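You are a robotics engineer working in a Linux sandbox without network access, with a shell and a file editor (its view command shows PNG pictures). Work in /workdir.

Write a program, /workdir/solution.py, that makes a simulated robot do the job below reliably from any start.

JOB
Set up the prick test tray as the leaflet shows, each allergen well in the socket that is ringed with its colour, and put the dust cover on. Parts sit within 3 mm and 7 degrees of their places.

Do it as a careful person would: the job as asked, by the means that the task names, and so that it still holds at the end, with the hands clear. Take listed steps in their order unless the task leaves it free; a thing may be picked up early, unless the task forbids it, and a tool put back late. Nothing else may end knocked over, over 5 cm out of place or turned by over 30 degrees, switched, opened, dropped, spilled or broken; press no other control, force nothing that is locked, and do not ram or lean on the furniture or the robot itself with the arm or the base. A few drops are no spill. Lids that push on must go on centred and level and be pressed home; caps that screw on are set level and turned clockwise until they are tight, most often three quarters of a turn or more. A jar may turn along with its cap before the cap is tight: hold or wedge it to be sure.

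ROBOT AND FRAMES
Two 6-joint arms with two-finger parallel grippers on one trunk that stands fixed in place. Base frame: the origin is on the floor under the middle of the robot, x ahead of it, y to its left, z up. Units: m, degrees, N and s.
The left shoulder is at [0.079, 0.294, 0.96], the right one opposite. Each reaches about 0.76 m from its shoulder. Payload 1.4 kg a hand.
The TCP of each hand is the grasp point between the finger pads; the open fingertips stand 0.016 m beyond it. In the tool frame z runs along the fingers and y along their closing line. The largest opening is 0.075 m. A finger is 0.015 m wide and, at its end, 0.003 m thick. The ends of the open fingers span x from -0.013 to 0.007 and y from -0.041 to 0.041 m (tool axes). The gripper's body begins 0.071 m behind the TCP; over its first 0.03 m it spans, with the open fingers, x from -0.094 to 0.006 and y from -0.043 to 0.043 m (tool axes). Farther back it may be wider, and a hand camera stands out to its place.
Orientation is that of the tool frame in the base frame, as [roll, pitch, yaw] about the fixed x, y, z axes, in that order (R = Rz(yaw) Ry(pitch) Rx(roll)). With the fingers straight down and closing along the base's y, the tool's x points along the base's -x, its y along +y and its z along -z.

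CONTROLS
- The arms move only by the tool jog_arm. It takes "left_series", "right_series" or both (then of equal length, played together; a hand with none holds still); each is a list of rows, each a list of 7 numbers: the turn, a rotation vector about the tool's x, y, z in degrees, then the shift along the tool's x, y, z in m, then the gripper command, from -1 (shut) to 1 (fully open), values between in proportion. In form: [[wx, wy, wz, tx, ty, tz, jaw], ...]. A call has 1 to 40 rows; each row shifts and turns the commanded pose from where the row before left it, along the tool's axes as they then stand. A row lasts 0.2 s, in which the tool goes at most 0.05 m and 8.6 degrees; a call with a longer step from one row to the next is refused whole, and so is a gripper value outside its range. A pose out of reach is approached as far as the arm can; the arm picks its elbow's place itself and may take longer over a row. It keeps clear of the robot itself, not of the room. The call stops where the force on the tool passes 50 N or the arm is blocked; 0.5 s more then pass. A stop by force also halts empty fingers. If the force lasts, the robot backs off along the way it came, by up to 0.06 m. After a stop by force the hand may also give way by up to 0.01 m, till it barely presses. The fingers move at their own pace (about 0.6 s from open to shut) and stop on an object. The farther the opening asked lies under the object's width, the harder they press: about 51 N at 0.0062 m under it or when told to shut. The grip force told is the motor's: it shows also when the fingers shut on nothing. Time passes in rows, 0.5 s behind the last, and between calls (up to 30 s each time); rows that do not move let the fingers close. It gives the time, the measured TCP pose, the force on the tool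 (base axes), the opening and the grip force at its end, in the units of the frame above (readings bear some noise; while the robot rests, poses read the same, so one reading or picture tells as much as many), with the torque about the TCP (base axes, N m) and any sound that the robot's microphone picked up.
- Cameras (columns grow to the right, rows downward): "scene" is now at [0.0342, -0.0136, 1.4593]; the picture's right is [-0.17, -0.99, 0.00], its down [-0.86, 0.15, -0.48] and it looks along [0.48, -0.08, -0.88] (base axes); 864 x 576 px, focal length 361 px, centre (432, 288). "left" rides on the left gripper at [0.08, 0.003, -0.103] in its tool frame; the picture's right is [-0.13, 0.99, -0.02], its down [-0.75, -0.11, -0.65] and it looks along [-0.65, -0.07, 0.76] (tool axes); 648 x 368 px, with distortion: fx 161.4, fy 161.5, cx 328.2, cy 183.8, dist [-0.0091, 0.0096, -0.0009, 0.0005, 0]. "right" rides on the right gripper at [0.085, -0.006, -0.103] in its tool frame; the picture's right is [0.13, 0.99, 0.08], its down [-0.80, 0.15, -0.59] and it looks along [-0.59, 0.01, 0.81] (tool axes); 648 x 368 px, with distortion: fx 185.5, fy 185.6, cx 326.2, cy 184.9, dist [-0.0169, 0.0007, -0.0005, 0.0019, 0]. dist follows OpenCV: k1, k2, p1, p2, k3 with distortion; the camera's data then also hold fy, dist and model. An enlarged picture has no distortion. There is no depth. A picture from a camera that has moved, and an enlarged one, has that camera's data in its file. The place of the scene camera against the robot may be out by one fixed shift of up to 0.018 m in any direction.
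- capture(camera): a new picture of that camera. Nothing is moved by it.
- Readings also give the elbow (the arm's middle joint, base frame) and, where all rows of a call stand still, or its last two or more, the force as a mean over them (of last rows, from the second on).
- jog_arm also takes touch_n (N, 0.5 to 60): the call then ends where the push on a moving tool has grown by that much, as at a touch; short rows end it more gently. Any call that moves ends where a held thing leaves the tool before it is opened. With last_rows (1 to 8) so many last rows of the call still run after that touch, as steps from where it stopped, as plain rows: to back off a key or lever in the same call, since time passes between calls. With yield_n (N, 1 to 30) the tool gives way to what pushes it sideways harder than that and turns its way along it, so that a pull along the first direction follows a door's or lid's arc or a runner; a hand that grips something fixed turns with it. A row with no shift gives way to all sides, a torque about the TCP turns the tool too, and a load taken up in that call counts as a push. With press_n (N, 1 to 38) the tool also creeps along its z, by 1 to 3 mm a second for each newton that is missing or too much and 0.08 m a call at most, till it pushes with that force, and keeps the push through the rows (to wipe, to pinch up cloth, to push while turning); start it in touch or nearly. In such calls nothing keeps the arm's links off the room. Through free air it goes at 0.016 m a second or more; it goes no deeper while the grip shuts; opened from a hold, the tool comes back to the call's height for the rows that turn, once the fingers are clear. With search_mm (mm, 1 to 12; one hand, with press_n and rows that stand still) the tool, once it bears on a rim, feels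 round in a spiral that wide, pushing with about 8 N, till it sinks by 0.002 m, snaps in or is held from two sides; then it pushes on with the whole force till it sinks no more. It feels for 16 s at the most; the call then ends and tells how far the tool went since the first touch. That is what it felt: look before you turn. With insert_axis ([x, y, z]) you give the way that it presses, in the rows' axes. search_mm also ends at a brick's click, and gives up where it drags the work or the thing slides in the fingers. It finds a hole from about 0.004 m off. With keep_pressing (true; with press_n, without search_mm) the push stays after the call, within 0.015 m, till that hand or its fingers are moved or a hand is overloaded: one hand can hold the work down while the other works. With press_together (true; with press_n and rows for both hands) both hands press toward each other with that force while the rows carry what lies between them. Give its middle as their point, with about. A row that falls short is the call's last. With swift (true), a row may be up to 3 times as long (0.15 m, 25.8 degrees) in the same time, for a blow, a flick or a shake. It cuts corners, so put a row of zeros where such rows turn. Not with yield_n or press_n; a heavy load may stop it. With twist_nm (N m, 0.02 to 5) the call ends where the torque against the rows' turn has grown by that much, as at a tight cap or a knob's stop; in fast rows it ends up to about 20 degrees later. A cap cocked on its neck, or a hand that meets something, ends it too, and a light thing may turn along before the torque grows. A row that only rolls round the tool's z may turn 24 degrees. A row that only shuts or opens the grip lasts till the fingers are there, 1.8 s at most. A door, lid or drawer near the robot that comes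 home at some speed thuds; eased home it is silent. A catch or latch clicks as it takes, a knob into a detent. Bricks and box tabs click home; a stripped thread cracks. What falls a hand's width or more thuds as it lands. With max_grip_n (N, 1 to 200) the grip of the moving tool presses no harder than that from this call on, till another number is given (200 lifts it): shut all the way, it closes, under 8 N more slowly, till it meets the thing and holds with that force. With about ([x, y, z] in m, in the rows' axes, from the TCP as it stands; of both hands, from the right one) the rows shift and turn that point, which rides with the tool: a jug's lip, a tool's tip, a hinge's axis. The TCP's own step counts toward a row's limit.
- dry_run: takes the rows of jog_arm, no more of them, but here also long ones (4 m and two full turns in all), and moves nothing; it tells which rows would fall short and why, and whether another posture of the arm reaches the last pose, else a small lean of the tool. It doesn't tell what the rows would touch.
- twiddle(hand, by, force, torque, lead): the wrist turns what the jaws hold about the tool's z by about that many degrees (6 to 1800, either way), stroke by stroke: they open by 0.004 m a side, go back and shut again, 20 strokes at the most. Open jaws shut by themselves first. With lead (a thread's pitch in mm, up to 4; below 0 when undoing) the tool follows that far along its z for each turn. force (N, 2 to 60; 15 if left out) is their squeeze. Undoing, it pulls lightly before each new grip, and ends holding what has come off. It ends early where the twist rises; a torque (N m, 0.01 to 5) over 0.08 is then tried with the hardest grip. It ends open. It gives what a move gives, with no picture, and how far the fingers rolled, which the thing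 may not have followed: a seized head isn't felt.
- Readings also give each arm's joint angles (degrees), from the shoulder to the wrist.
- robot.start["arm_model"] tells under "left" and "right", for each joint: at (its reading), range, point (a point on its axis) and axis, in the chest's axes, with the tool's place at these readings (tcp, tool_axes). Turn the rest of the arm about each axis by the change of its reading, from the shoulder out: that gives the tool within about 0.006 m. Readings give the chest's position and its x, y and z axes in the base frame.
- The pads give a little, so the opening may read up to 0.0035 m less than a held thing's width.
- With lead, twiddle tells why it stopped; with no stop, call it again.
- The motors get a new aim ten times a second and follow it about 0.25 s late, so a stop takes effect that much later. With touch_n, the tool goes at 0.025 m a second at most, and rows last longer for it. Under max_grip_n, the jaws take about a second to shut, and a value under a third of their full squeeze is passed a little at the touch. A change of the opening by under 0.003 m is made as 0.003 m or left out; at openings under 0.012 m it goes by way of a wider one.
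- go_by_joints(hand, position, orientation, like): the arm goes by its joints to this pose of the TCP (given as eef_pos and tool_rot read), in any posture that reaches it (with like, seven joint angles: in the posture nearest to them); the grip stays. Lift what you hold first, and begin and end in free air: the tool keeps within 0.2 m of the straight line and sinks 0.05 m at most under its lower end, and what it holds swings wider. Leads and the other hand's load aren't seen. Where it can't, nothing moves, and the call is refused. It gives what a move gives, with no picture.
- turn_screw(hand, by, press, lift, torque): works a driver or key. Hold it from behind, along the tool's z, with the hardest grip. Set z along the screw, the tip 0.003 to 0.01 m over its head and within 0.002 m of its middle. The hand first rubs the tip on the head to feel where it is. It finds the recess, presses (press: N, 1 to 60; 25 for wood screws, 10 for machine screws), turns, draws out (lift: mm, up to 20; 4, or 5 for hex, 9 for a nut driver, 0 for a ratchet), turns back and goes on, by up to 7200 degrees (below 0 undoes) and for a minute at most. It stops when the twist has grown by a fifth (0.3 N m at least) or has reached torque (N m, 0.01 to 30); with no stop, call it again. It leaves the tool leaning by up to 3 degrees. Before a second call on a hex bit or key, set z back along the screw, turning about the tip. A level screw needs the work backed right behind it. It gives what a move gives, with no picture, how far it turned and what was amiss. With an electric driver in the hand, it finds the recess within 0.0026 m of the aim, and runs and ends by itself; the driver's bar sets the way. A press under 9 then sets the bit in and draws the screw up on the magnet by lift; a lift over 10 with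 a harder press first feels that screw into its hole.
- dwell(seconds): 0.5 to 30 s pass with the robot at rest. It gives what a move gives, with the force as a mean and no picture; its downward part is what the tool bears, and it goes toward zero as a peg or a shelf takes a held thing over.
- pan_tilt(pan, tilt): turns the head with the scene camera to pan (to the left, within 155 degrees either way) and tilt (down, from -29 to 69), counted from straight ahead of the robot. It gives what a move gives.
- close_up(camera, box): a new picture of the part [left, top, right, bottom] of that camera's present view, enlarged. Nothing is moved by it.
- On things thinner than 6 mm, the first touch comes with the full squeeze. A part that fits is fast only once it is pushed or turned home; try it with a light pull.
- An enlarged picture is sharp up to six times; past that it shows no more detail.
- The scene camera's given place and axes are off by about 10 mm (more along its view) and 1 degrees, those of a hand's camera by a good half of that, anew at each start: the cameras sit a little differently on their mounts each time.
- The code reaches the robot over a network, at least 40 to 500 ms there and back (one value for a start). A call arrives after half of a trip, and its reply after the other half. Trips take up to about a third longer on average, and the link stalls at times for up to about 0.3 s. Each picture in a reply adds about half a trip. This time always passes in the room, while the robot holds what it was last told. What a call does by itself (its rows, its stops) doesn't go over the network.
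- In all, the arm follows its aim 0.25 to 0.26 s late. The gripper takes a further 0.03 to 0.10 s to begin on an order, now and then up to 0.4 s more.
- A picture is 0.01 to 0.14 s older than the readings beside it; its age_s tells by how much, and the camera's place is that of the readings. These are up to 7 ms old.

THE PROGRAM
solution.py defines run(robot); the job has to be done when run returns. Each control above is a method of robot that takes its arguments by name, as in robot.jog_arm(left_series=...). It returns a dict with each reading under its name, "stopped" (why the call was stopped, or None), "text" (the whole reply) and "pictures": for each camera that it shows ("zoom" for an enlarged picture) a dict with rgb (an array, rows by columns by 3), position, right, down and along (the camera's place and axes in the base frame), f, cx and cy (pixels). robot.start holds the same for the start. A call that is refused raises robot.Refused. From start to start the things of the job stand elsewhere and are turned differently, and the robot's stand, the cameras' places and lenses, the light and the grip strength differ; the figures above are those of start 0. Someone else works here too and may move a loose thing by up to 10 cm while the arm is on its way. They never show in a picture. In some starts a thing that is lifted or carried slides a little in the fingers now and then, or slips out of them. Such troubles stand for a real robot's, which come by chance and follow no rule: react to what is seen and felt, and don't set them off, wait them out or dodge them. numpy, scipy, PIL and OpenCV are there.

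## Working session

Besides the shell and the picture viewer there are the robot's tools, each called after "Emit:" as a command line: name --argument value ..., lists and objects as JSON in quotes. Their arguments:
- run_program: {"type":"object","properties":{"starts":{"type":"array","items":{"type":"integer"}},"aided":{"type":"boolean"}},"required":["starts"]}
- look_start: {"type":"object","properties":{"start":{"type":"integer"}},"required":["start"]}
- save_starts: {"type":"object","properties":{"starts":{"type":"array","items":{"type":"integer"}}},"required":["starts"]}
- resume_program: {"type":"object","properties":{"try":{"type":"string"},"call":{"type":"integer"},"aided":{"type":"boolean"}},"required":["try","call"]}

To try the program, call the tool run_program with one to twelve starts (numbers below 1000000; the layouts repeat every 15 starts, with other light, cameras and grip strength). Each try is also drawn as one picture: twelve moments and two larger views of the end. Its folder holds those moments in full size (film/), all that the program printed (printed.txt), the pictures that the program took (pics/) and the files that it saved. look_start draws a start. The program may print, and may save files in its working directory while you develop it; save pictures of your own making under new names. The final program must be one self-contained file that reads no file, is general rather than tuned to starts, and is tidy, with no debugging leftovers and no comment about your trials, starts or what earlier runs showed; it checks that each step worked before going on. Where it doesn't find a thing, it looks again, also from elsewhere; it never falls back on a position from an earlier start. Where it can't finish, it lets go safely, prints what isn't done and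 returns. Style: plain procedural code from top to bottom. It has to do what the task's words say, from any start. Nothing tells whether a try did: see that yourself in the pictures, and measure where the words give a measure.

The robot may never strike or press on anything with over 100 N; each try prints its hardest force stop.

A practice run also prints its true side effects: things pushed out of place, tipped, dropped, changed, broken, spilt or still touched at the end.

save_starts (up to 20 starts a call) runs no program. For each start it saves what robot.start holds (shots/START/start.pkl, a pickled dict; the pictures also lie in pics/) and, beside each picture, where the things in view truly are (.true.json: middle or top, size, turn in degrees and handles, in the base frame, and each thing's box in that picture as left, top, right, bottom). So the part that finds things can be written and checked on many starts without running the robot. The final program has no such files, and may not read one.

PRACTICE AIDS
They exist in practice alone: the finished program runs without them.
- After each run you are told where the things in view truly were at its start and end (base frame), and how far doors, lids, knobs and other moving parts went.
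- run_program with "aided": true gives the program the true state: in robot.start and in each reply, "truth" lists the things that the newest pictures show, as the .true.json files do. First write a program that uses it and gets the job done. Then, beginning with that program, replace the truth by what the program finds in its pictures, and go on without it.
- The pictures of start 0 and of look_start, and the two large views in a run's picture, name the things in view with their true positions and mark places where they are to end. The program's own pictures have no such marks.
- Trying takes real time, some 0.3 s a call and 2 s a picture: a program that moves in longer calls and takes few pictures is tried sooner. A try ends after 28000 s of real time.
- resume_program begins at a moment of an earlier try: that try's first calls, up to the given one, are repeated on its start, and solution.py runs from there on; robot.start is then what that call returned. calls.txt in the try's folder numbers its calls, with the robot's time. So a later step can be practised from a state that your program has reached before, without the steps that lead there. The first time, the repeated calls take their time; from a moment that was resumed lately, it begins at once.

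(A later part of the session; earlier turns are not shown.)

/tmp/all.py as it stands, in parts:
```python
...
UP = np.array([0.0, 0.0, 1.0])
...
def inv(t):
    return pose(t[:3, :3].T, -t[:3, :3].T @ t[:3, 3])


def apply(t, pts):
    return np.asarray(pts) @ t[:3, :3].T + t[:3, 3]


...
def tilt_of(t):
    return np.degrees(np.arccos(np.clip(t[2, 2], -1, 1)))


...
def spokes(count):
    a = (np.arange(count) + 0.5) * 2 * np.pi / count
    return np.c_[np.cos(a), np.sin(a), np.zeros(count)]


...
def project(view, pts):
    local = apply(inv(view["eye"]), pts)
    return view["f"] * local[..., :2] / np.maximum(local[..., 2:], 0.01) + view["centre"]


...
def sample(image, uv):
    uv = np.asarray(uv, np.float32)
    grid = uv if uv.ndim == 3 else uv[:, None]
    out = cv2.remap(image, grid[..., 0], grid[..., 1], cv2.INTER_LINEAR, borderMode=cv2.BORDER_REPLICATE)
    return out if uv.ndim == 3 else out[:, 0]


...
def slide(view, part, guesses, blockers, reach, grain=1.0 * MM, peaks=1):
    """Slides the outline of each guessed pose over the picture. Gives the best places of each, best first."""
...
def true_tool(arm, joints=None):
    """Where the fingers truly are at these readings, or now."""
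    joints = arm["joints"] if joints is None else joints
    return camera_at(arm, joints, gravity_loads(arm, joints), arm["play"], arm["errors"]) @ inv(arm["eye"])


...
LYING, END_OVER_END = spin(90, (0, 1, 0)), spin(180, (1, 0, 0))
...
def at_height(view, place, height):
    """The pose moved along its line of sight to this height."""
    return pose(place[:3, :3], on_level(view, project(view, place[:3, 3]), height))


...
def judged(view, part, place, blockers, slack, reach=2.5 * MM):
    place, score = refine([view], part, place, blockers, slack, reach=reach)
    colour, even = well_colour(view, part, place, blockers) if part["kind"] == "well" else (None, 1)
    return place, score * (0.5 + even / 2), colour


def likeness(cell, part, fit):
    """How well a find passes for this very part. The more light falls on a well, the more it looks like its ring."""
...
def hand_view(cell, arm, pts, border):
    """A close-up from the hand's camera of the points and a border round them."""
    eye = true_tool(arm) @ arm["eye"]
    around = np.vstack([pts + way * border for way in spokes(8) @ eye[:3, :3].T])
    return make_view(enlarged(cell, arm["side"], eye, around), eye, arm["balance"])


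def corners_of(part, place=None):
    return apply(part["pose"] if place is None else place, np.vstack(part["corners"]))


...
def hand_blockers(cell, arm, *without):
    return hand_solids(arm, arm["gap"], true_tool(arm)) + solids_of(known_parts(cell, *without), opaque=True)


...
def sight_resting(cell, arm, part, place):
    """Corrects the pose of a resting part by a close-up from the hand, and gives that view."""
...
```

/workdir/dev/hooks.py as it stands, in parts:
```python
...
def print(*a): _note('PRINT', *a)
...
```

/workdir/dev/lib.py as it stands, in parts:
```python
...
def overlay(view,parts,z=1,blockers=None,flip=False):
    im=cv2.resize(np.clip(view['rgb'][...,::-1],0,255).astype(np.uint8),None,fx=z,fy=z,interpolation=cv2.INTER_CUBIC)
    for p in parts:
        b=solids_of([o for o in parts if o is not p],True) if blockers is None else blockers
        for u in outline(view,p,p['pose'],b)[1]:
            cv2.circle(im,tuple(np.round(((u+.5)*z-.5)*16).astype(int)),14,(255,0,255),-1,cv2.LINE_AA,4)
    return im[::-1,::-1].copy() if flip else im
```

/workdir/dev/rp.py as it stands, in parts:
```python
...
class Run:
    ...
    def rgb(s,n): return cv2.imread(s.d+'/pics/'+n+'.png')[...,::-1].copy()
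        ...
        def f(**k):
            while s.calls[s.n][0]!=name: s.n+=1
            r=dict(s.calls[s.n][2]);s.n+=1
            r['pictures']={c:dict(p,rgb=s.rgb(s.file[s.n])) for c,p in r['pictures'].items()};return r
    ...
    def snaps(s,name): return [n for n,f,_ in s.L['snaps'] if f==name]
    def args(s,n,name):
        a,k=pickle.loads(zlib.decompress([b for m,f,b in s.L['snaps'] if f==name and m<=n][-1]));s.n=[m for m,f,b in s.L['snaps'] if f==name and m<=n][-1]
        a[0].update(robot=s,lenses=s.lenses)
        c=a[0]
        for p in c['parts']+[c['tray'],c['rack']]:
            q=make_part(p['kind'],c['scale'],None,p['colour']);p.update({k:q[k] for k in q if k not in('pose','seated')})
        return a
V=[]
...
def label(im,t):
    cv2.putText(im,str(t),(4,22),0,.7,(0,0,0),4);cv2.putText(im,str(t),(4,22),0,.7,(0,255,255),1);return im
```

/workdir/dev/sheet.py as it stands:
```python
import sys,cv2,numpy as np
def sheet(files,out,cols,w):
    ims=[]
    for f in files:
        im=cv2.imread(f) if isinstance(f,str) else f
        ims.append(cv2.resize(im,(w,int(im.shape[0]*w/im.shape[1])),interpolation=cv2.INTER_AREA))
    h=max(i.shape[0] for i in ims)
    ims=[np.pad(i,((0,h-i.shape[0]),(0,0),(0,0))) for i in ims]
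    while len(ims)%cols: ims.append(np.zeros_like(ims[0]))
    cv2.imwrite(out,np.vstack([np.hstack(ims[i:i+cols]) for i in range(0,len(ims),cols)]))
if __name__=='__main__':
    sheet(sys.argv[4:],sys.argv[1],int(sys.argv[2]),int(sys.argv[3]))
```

```bash
cd /workdir/dev; cat > show.py <<'EOF'
# show.py run n1 n2 ... : overlay (last fit) for sight_* whose picture is call n ; n suffixed r = raw picture
from rp import *
R=Run(sys.argv[1]);ims=[]
for w in sys.argv[2:]:
    n=int(w.rstrip('r'))
    if w.endswith('r'): ims.append(label(np.ascontiguousarray(cv2.resize(R.rgb(R.file[n]),(648,368))[...,::-1]),n));continue
    name=[f for m,f,_ in R.L['snaps'] if m<n and f.startswith('sight')][-1];a=R.args(n-1,name);cell,arm=a[:2];V.clear()
    try: r=getattr(lib,name)(*a)
    except Mishap: r=None
    v=V[0];T=true_tool(arm)
    if name=='sight_hold': ps=[dict(arm['held'],pose=T@arm['hold'])]
    elif name=='sight_resting': ps=[dict(a[2],pose=a[3] if a[2]['pose'] is None else a[2]['pose'])]
    else: ps=[dict(a[2],pose=a[3] if r is None else r)]
    ims.append(label(overlay(v,ps,1),n))
sheet(ims,'/tmp/a.png',2 if len(ims)<5 else 3,560 if len(ims)<5 else 460)
EOF
cat lib.py | head -40; python3 show.py 016_start4 192 209 234r 240 251r 254r
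```

```text
import glob,json,pickle,sys,time
exec(compile(''.join(open(f).read() for f in sorted(glob.glob('/workdir/src/*.py'))),'/tmp/all.py','exec'))
open('/tmp/all.py','w').write(''.join(open(f).read() for f in sorted(glob.glob('/workdir/src/*.py'))))
sys.path.insert(0,'/workdir/dev')
from sheet import sheet
np.set_printoptions(precision=2,suppress=True,linewidth=200)
def loadpic(f):
    p=json.load(open(f+'.json'));p['rgb']=cv2.imread(f+'.png')[...,::-1].copy();return p
def overlay(view,parts,z=1,blockers=None,flip=False):
    im=cv2.resize(np.clip(view['rgb'][...,::-1],0,255).astype(np.uint8),None,fx=z,fy=z,interpolation=cv2.INTER_CUBIC)
    for p in parts:
        b=solids_of([o for o in parts if o is not p],True) if blockers is None else blockers
        for u in outline(view,p,p['pose'],b)[1]:
            cv2.circle(im,tuple(np.round(((u+.5)*z-.5)*16).astype(int)),14,(255,0,255),-1,cv2.LINE_AA,4)
    return im[::-1,::-1].copy() if flip else im
```

View /tmp/a.png

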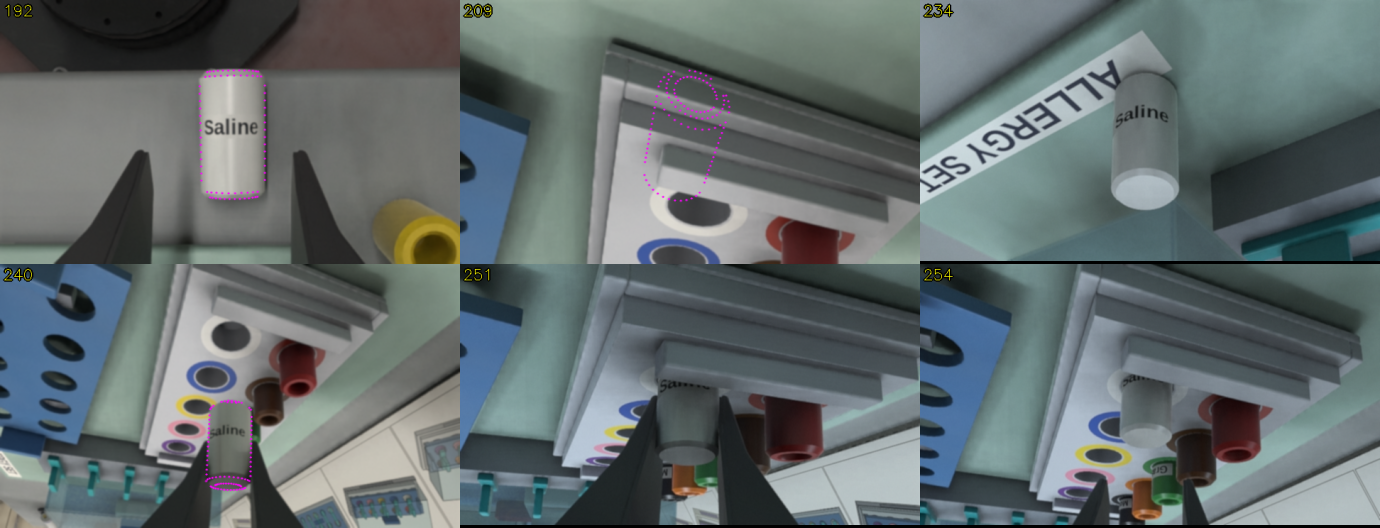

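```bash
cd /workdir/dev; grep -h -B2 "bore" ../runs/016_start*/log.txt | sed 's/  */ /g' | cut -c1-120; cat > s2.py <<'EOF'
from rp import *
ims=[]
for name in ('016_start4','016_start1'):
    R=Run(name);n0=R.snaps('inspect')[0];n=[m for m in R.snaps('sight_resting') if m>=n0][0]
    cell,arm,part,place=R.args(n,'sight_resting');view=sight_resting(cell,arm,part,place)
    ends = sorted([part["pose"], part["pose"] @ END_OVER_END], key=lambda t: (inv(t) @ view["eye"])[2, 3])
    print(apply(inv(ends[1]),view['eye'][:3,3])*1000)
    ims+=[overlay(view,[],1),overlay(view,[dict(part,pose=ends[1])],1)]
sheet(ims,'/tmp/a.png',2,560)
EOF
python3 s2.py
```

```text
 77 approach x1 [ 4.1 -1.1 11.4 -0.1 -1.3 0. ] F [-0.3 0.5 0. ]
 78 resting well=0.69 [-2.1 1.8 -0.7 -0.3 0. -0.1]
 78 bore False
--
 180 approach x1 [-1.6 -0.1 5.8 0.7 0.5 0.3] F [ 0.3 -0.3 0.6]
 181 resting well=0.34 [-9.8 5.4 0.3 -0. 0. -0.3]
 181 bore True
[ -97.97 -106.47  113.99]
[-101.13  -68.79  136.14]
```

View /tmp/a.png

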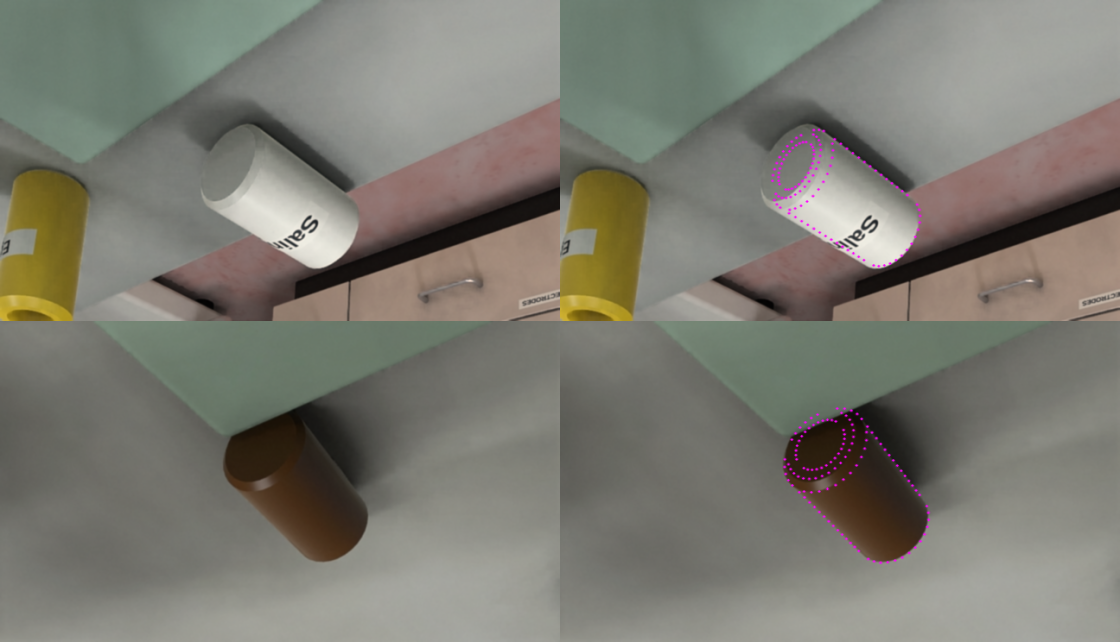

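```bash
cd /workdir
cd runs; for s in 016_start2 016_start9 016_start1; do awk '/== cover/{a=1} a' $s/log.txt | grep -E "lower|FEEL|hold" | sed 's/  */ /g; s/dhold.*drift/drift/' | cut -c1-140 | tail -5; echo; done
cd ../dev; cat > s3.py <<'EOF'
# sight_resting with free depth: compare with next sight_hold ; bore measure
from rp import *
def bore(view,part,place):
    rings=np.log(sample(view['rgb'],project(view,apply(place,(spokes(24)*np.array([3.4,4.4,5.5,6.6])[:,None,None]+19*UP)*part['mm']))).sum(2)+10)
    return np.percentile(np.ptp(rings,axis=0),[30,50,70])
for name in sys.argv[1:]:
    R=Run(name);out=[]
    for n in R.snaps('sight_resting'):
        cell,arm,part,place=R.args(n,'sight_resting')
        if part['kind']!='well': continue
        view=hand_view(cell,arm,corners_of(part,place),.02);bl=hand_blockers(cell,arm,part)
        t=.5 if tilt_of(place)<1 else 4;slack=[t,t,.1 if t<1 else 10,8,8,4]
        g=[at_height(view,place,place[2,3]+z)@f for z in(-.006,0,.006) for f in(np.eye(4),END_OVER_END)]
        fits=[judged(view,part,s,bl,slack) for s in slide(view,part,g,bl,.02)]
        b=max(fits,key=lambda f:likeness(cell,part,f));P=b[0]
        if (inv(P)@view['eye'])[2,3]<0: P=P@END_OVER_END
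        out.append('%s %.2f z%.1f %s'%(part['colour'][:4],likeness(cell,part,b),(P-place)[2,3]*1000,(bore(view,part,P)*100).round().astype(int)))
    print(name,' | '.join(out))
EOF
python3 s3.py 016_start2 016_start9 016_start1 016_start8 016_start4
```

```text
 526 hold cove=0.77 tray=0.47 drift [ 1.1 0.2 1.7 -0.1 0. 0.1] miss [-2.9 -4.7 62. -1.4 0.6 -0.2]
 531 hold cove=0.73 tray=0.40 drift [ 0.9 0. 1.5 0. -0. 0.1] miss [-0.6 -0.5 11.8 -0.1 -0. -0. ]
 532 lower [-0.4 -0.1 0.5 0.1 -0.2 -0. ] F [ 0.8 -0.3 -2.2]
 533 lower [ 0.6 -1.1 2.4 0.2 -0.2 -0.1] F [-2.8 -1.9 -2.1]
 534 hold cove=0.73 tray=0.40 drift [ 1.4 -1.2 0.5 0.1 0. 0.1] miss [ 0.2 0.4 1.4 0.1 -0.1 -0. ]

 452 hold cove=0.78 tray=0.43 drift [ 0.4 0.7 0.9 -0.1 -0. -0. ] miss [ 3.8 1. 12.5 -0.1 -0. 0.2]
 455 hold cove=0.77 tray=0.44 drift [ 0.3 0.9 1. -0. -0. 0.1] miss [-0.9 -0.1 12.8 0. 0.2 0.2]
 456 lower [-0.2 -0.2 0.4 0.1 -0.1 -0.2] F [ 0.6 1.3 -1.7]
 457 lower [ 0.1 -0.1 2.4 0.2 -0.2 -0.2] F [1.3 1. 0.2]
 458 hold cove=0.81 tray=0.40 drift [ 0.3 0.8 0.5 -0.1 -0. 0. ] miss [ 0.4 0.2 0.9 0.2 -0.2 -0.1]

 438 hold cove=0.80 tray=0.50 drift [-0.2 -0.1 0.1 -0. 0. 0. ] miss [-1.7 -0.1 13.8 0.4 0.1 -0.1]
 440 hold cove=0.79 tray=0.48 drift [-0.4 0.3 0.2 -0.1 0. -0. ] miss [ 0.4 -0.3 12.1 -0. -0. -0.3]
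 441 lower [ 0.6 -0.6 7.3 0.1 -0.2 -0.4] F [0.9 0.7 1.2]
 442 FEEL [-0.3 0.7 -7.8 -0.3 0. 0.4] [-0.3 -0.1 0.1] t 3.30 ['the right tool went since the first touch: [0.0003, 0.0002, -0.0077]', 'stopp
 443 hold cove=0.78 tray=0.49 drift [-0.8 -0.8 -0.3 -0.1 0. 0.1] miss [ 0.6 0.9 0.7 -0.2 0.1 0.1]

016_start2 red 0.72 z3.9 [ 59  75 107] | brow 0.82 z1.3 [154 172 195] | gree 0.78 z-1.2 [127 153 172] | oran 0.66 z1.3 [ 74  85 116] | blac 0.85 z0.8 [118 136 179] | blac 0.72 z8.6 [118 134 159] | blac 0.76 z9.0 [122 151 164] | blac 0.78 z-1.2 [ 75 127 146] | whit 0.83 z0.9 [59 65 71] | blue 0.48 z3.2 [122 127 135] | yell 0.84 z-0.0 [58 72 91] | pink 0.83 z4.1 [40 59 72] | purp 0.74 z1.7 [ 61  82 104]
016_start9 red 0.69 z1.9 [ 94  98 126] | red 0.70 z2.3 [ 89 114 136] | brow 0.72 z0.1 [ 65  80 107] | gree 0.70 z4.9 [113 121 158] | oran 0.72 z2.4 [ 82  96 111] | blac 0.78 z0.2 [ 78 115 142] | whit 0.73 z1.7 [67 71 89] | blue 0.78 z1.6 [117 137 152] | yell 0.59 z1.9 [72 81 97] | pink 0.85 z1.8 [ 78  90 107] | purp 0.76 z3.4 [ 96 105 140]
016_start1 red 0.64 z1.3 [ 70 115 132] | brow 0.63 z-0.4 [ 4  5 18] | brow 0.65 z0.4 [24 63 82] | brow 0.80 z1.2 [133 165 181] | brow 0.71 z-0.5 [ 61  82 104] | gree 0.72 z-0.5 [ 82 101 135] | oran 0.53 z1.0 [ 73  95 117] | blac 0.78 z-0.3 [105 121 180] | whit 0.83 z2.4 [55 67 91] | blue 0.79 z0.7 [ 69  88 109] | yell 0.64 z-1.0 [62 72 89] | pink 0.82 z0.2 [62 70 93] | purp 0.74 z-0.5 [ 69  84 107]
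016_start8 red 0.70 z0.0 [112 157 185] | brow 0.70 z-1.9 [133 164 190] | gree 0.58 z0.4 [148 157 167] | oran 0.70 z0.0 [ 81  97 115] | blac 0.78 z0.9 [219 251 266] | whit 0.81 z0.8 [52 65 76] | blue 0.62 z2.4 [111 134 156] | yell 0.61 z3.1 [82 89 93] | pink 0.85 z1.2 [ 80  89 121] | purp 0.64 z1.7 [ 93 102 125]
016_start4 red 0.78 z0.0 [ 79 100 117] | brow 0.75 z1.0 [137 152 175] | gree 0.87 z4.3 [48 77 99] | oran 0.80 z4.8 [ 85 104 122] | blac 0.72 z-0.8 [ 97 110 162] | whit 0.88 z6.5 [2 3 6] | whit 0.98 z3.8 [ 3  6 13] | whit 0.95 z2.1 [ 5 12 18] | whit 0.23 z19.8 [ 4  6 13] | whit 0.46 z14.5 [10 16 19] | whit 0.77 z5.5 [1 1 2] | whit 0.42 z9.8 [ 7 10 12] | whit 0.13 z8.2 [2 2 3] | whit -0.09 z-17.9 [1 2 2]
```

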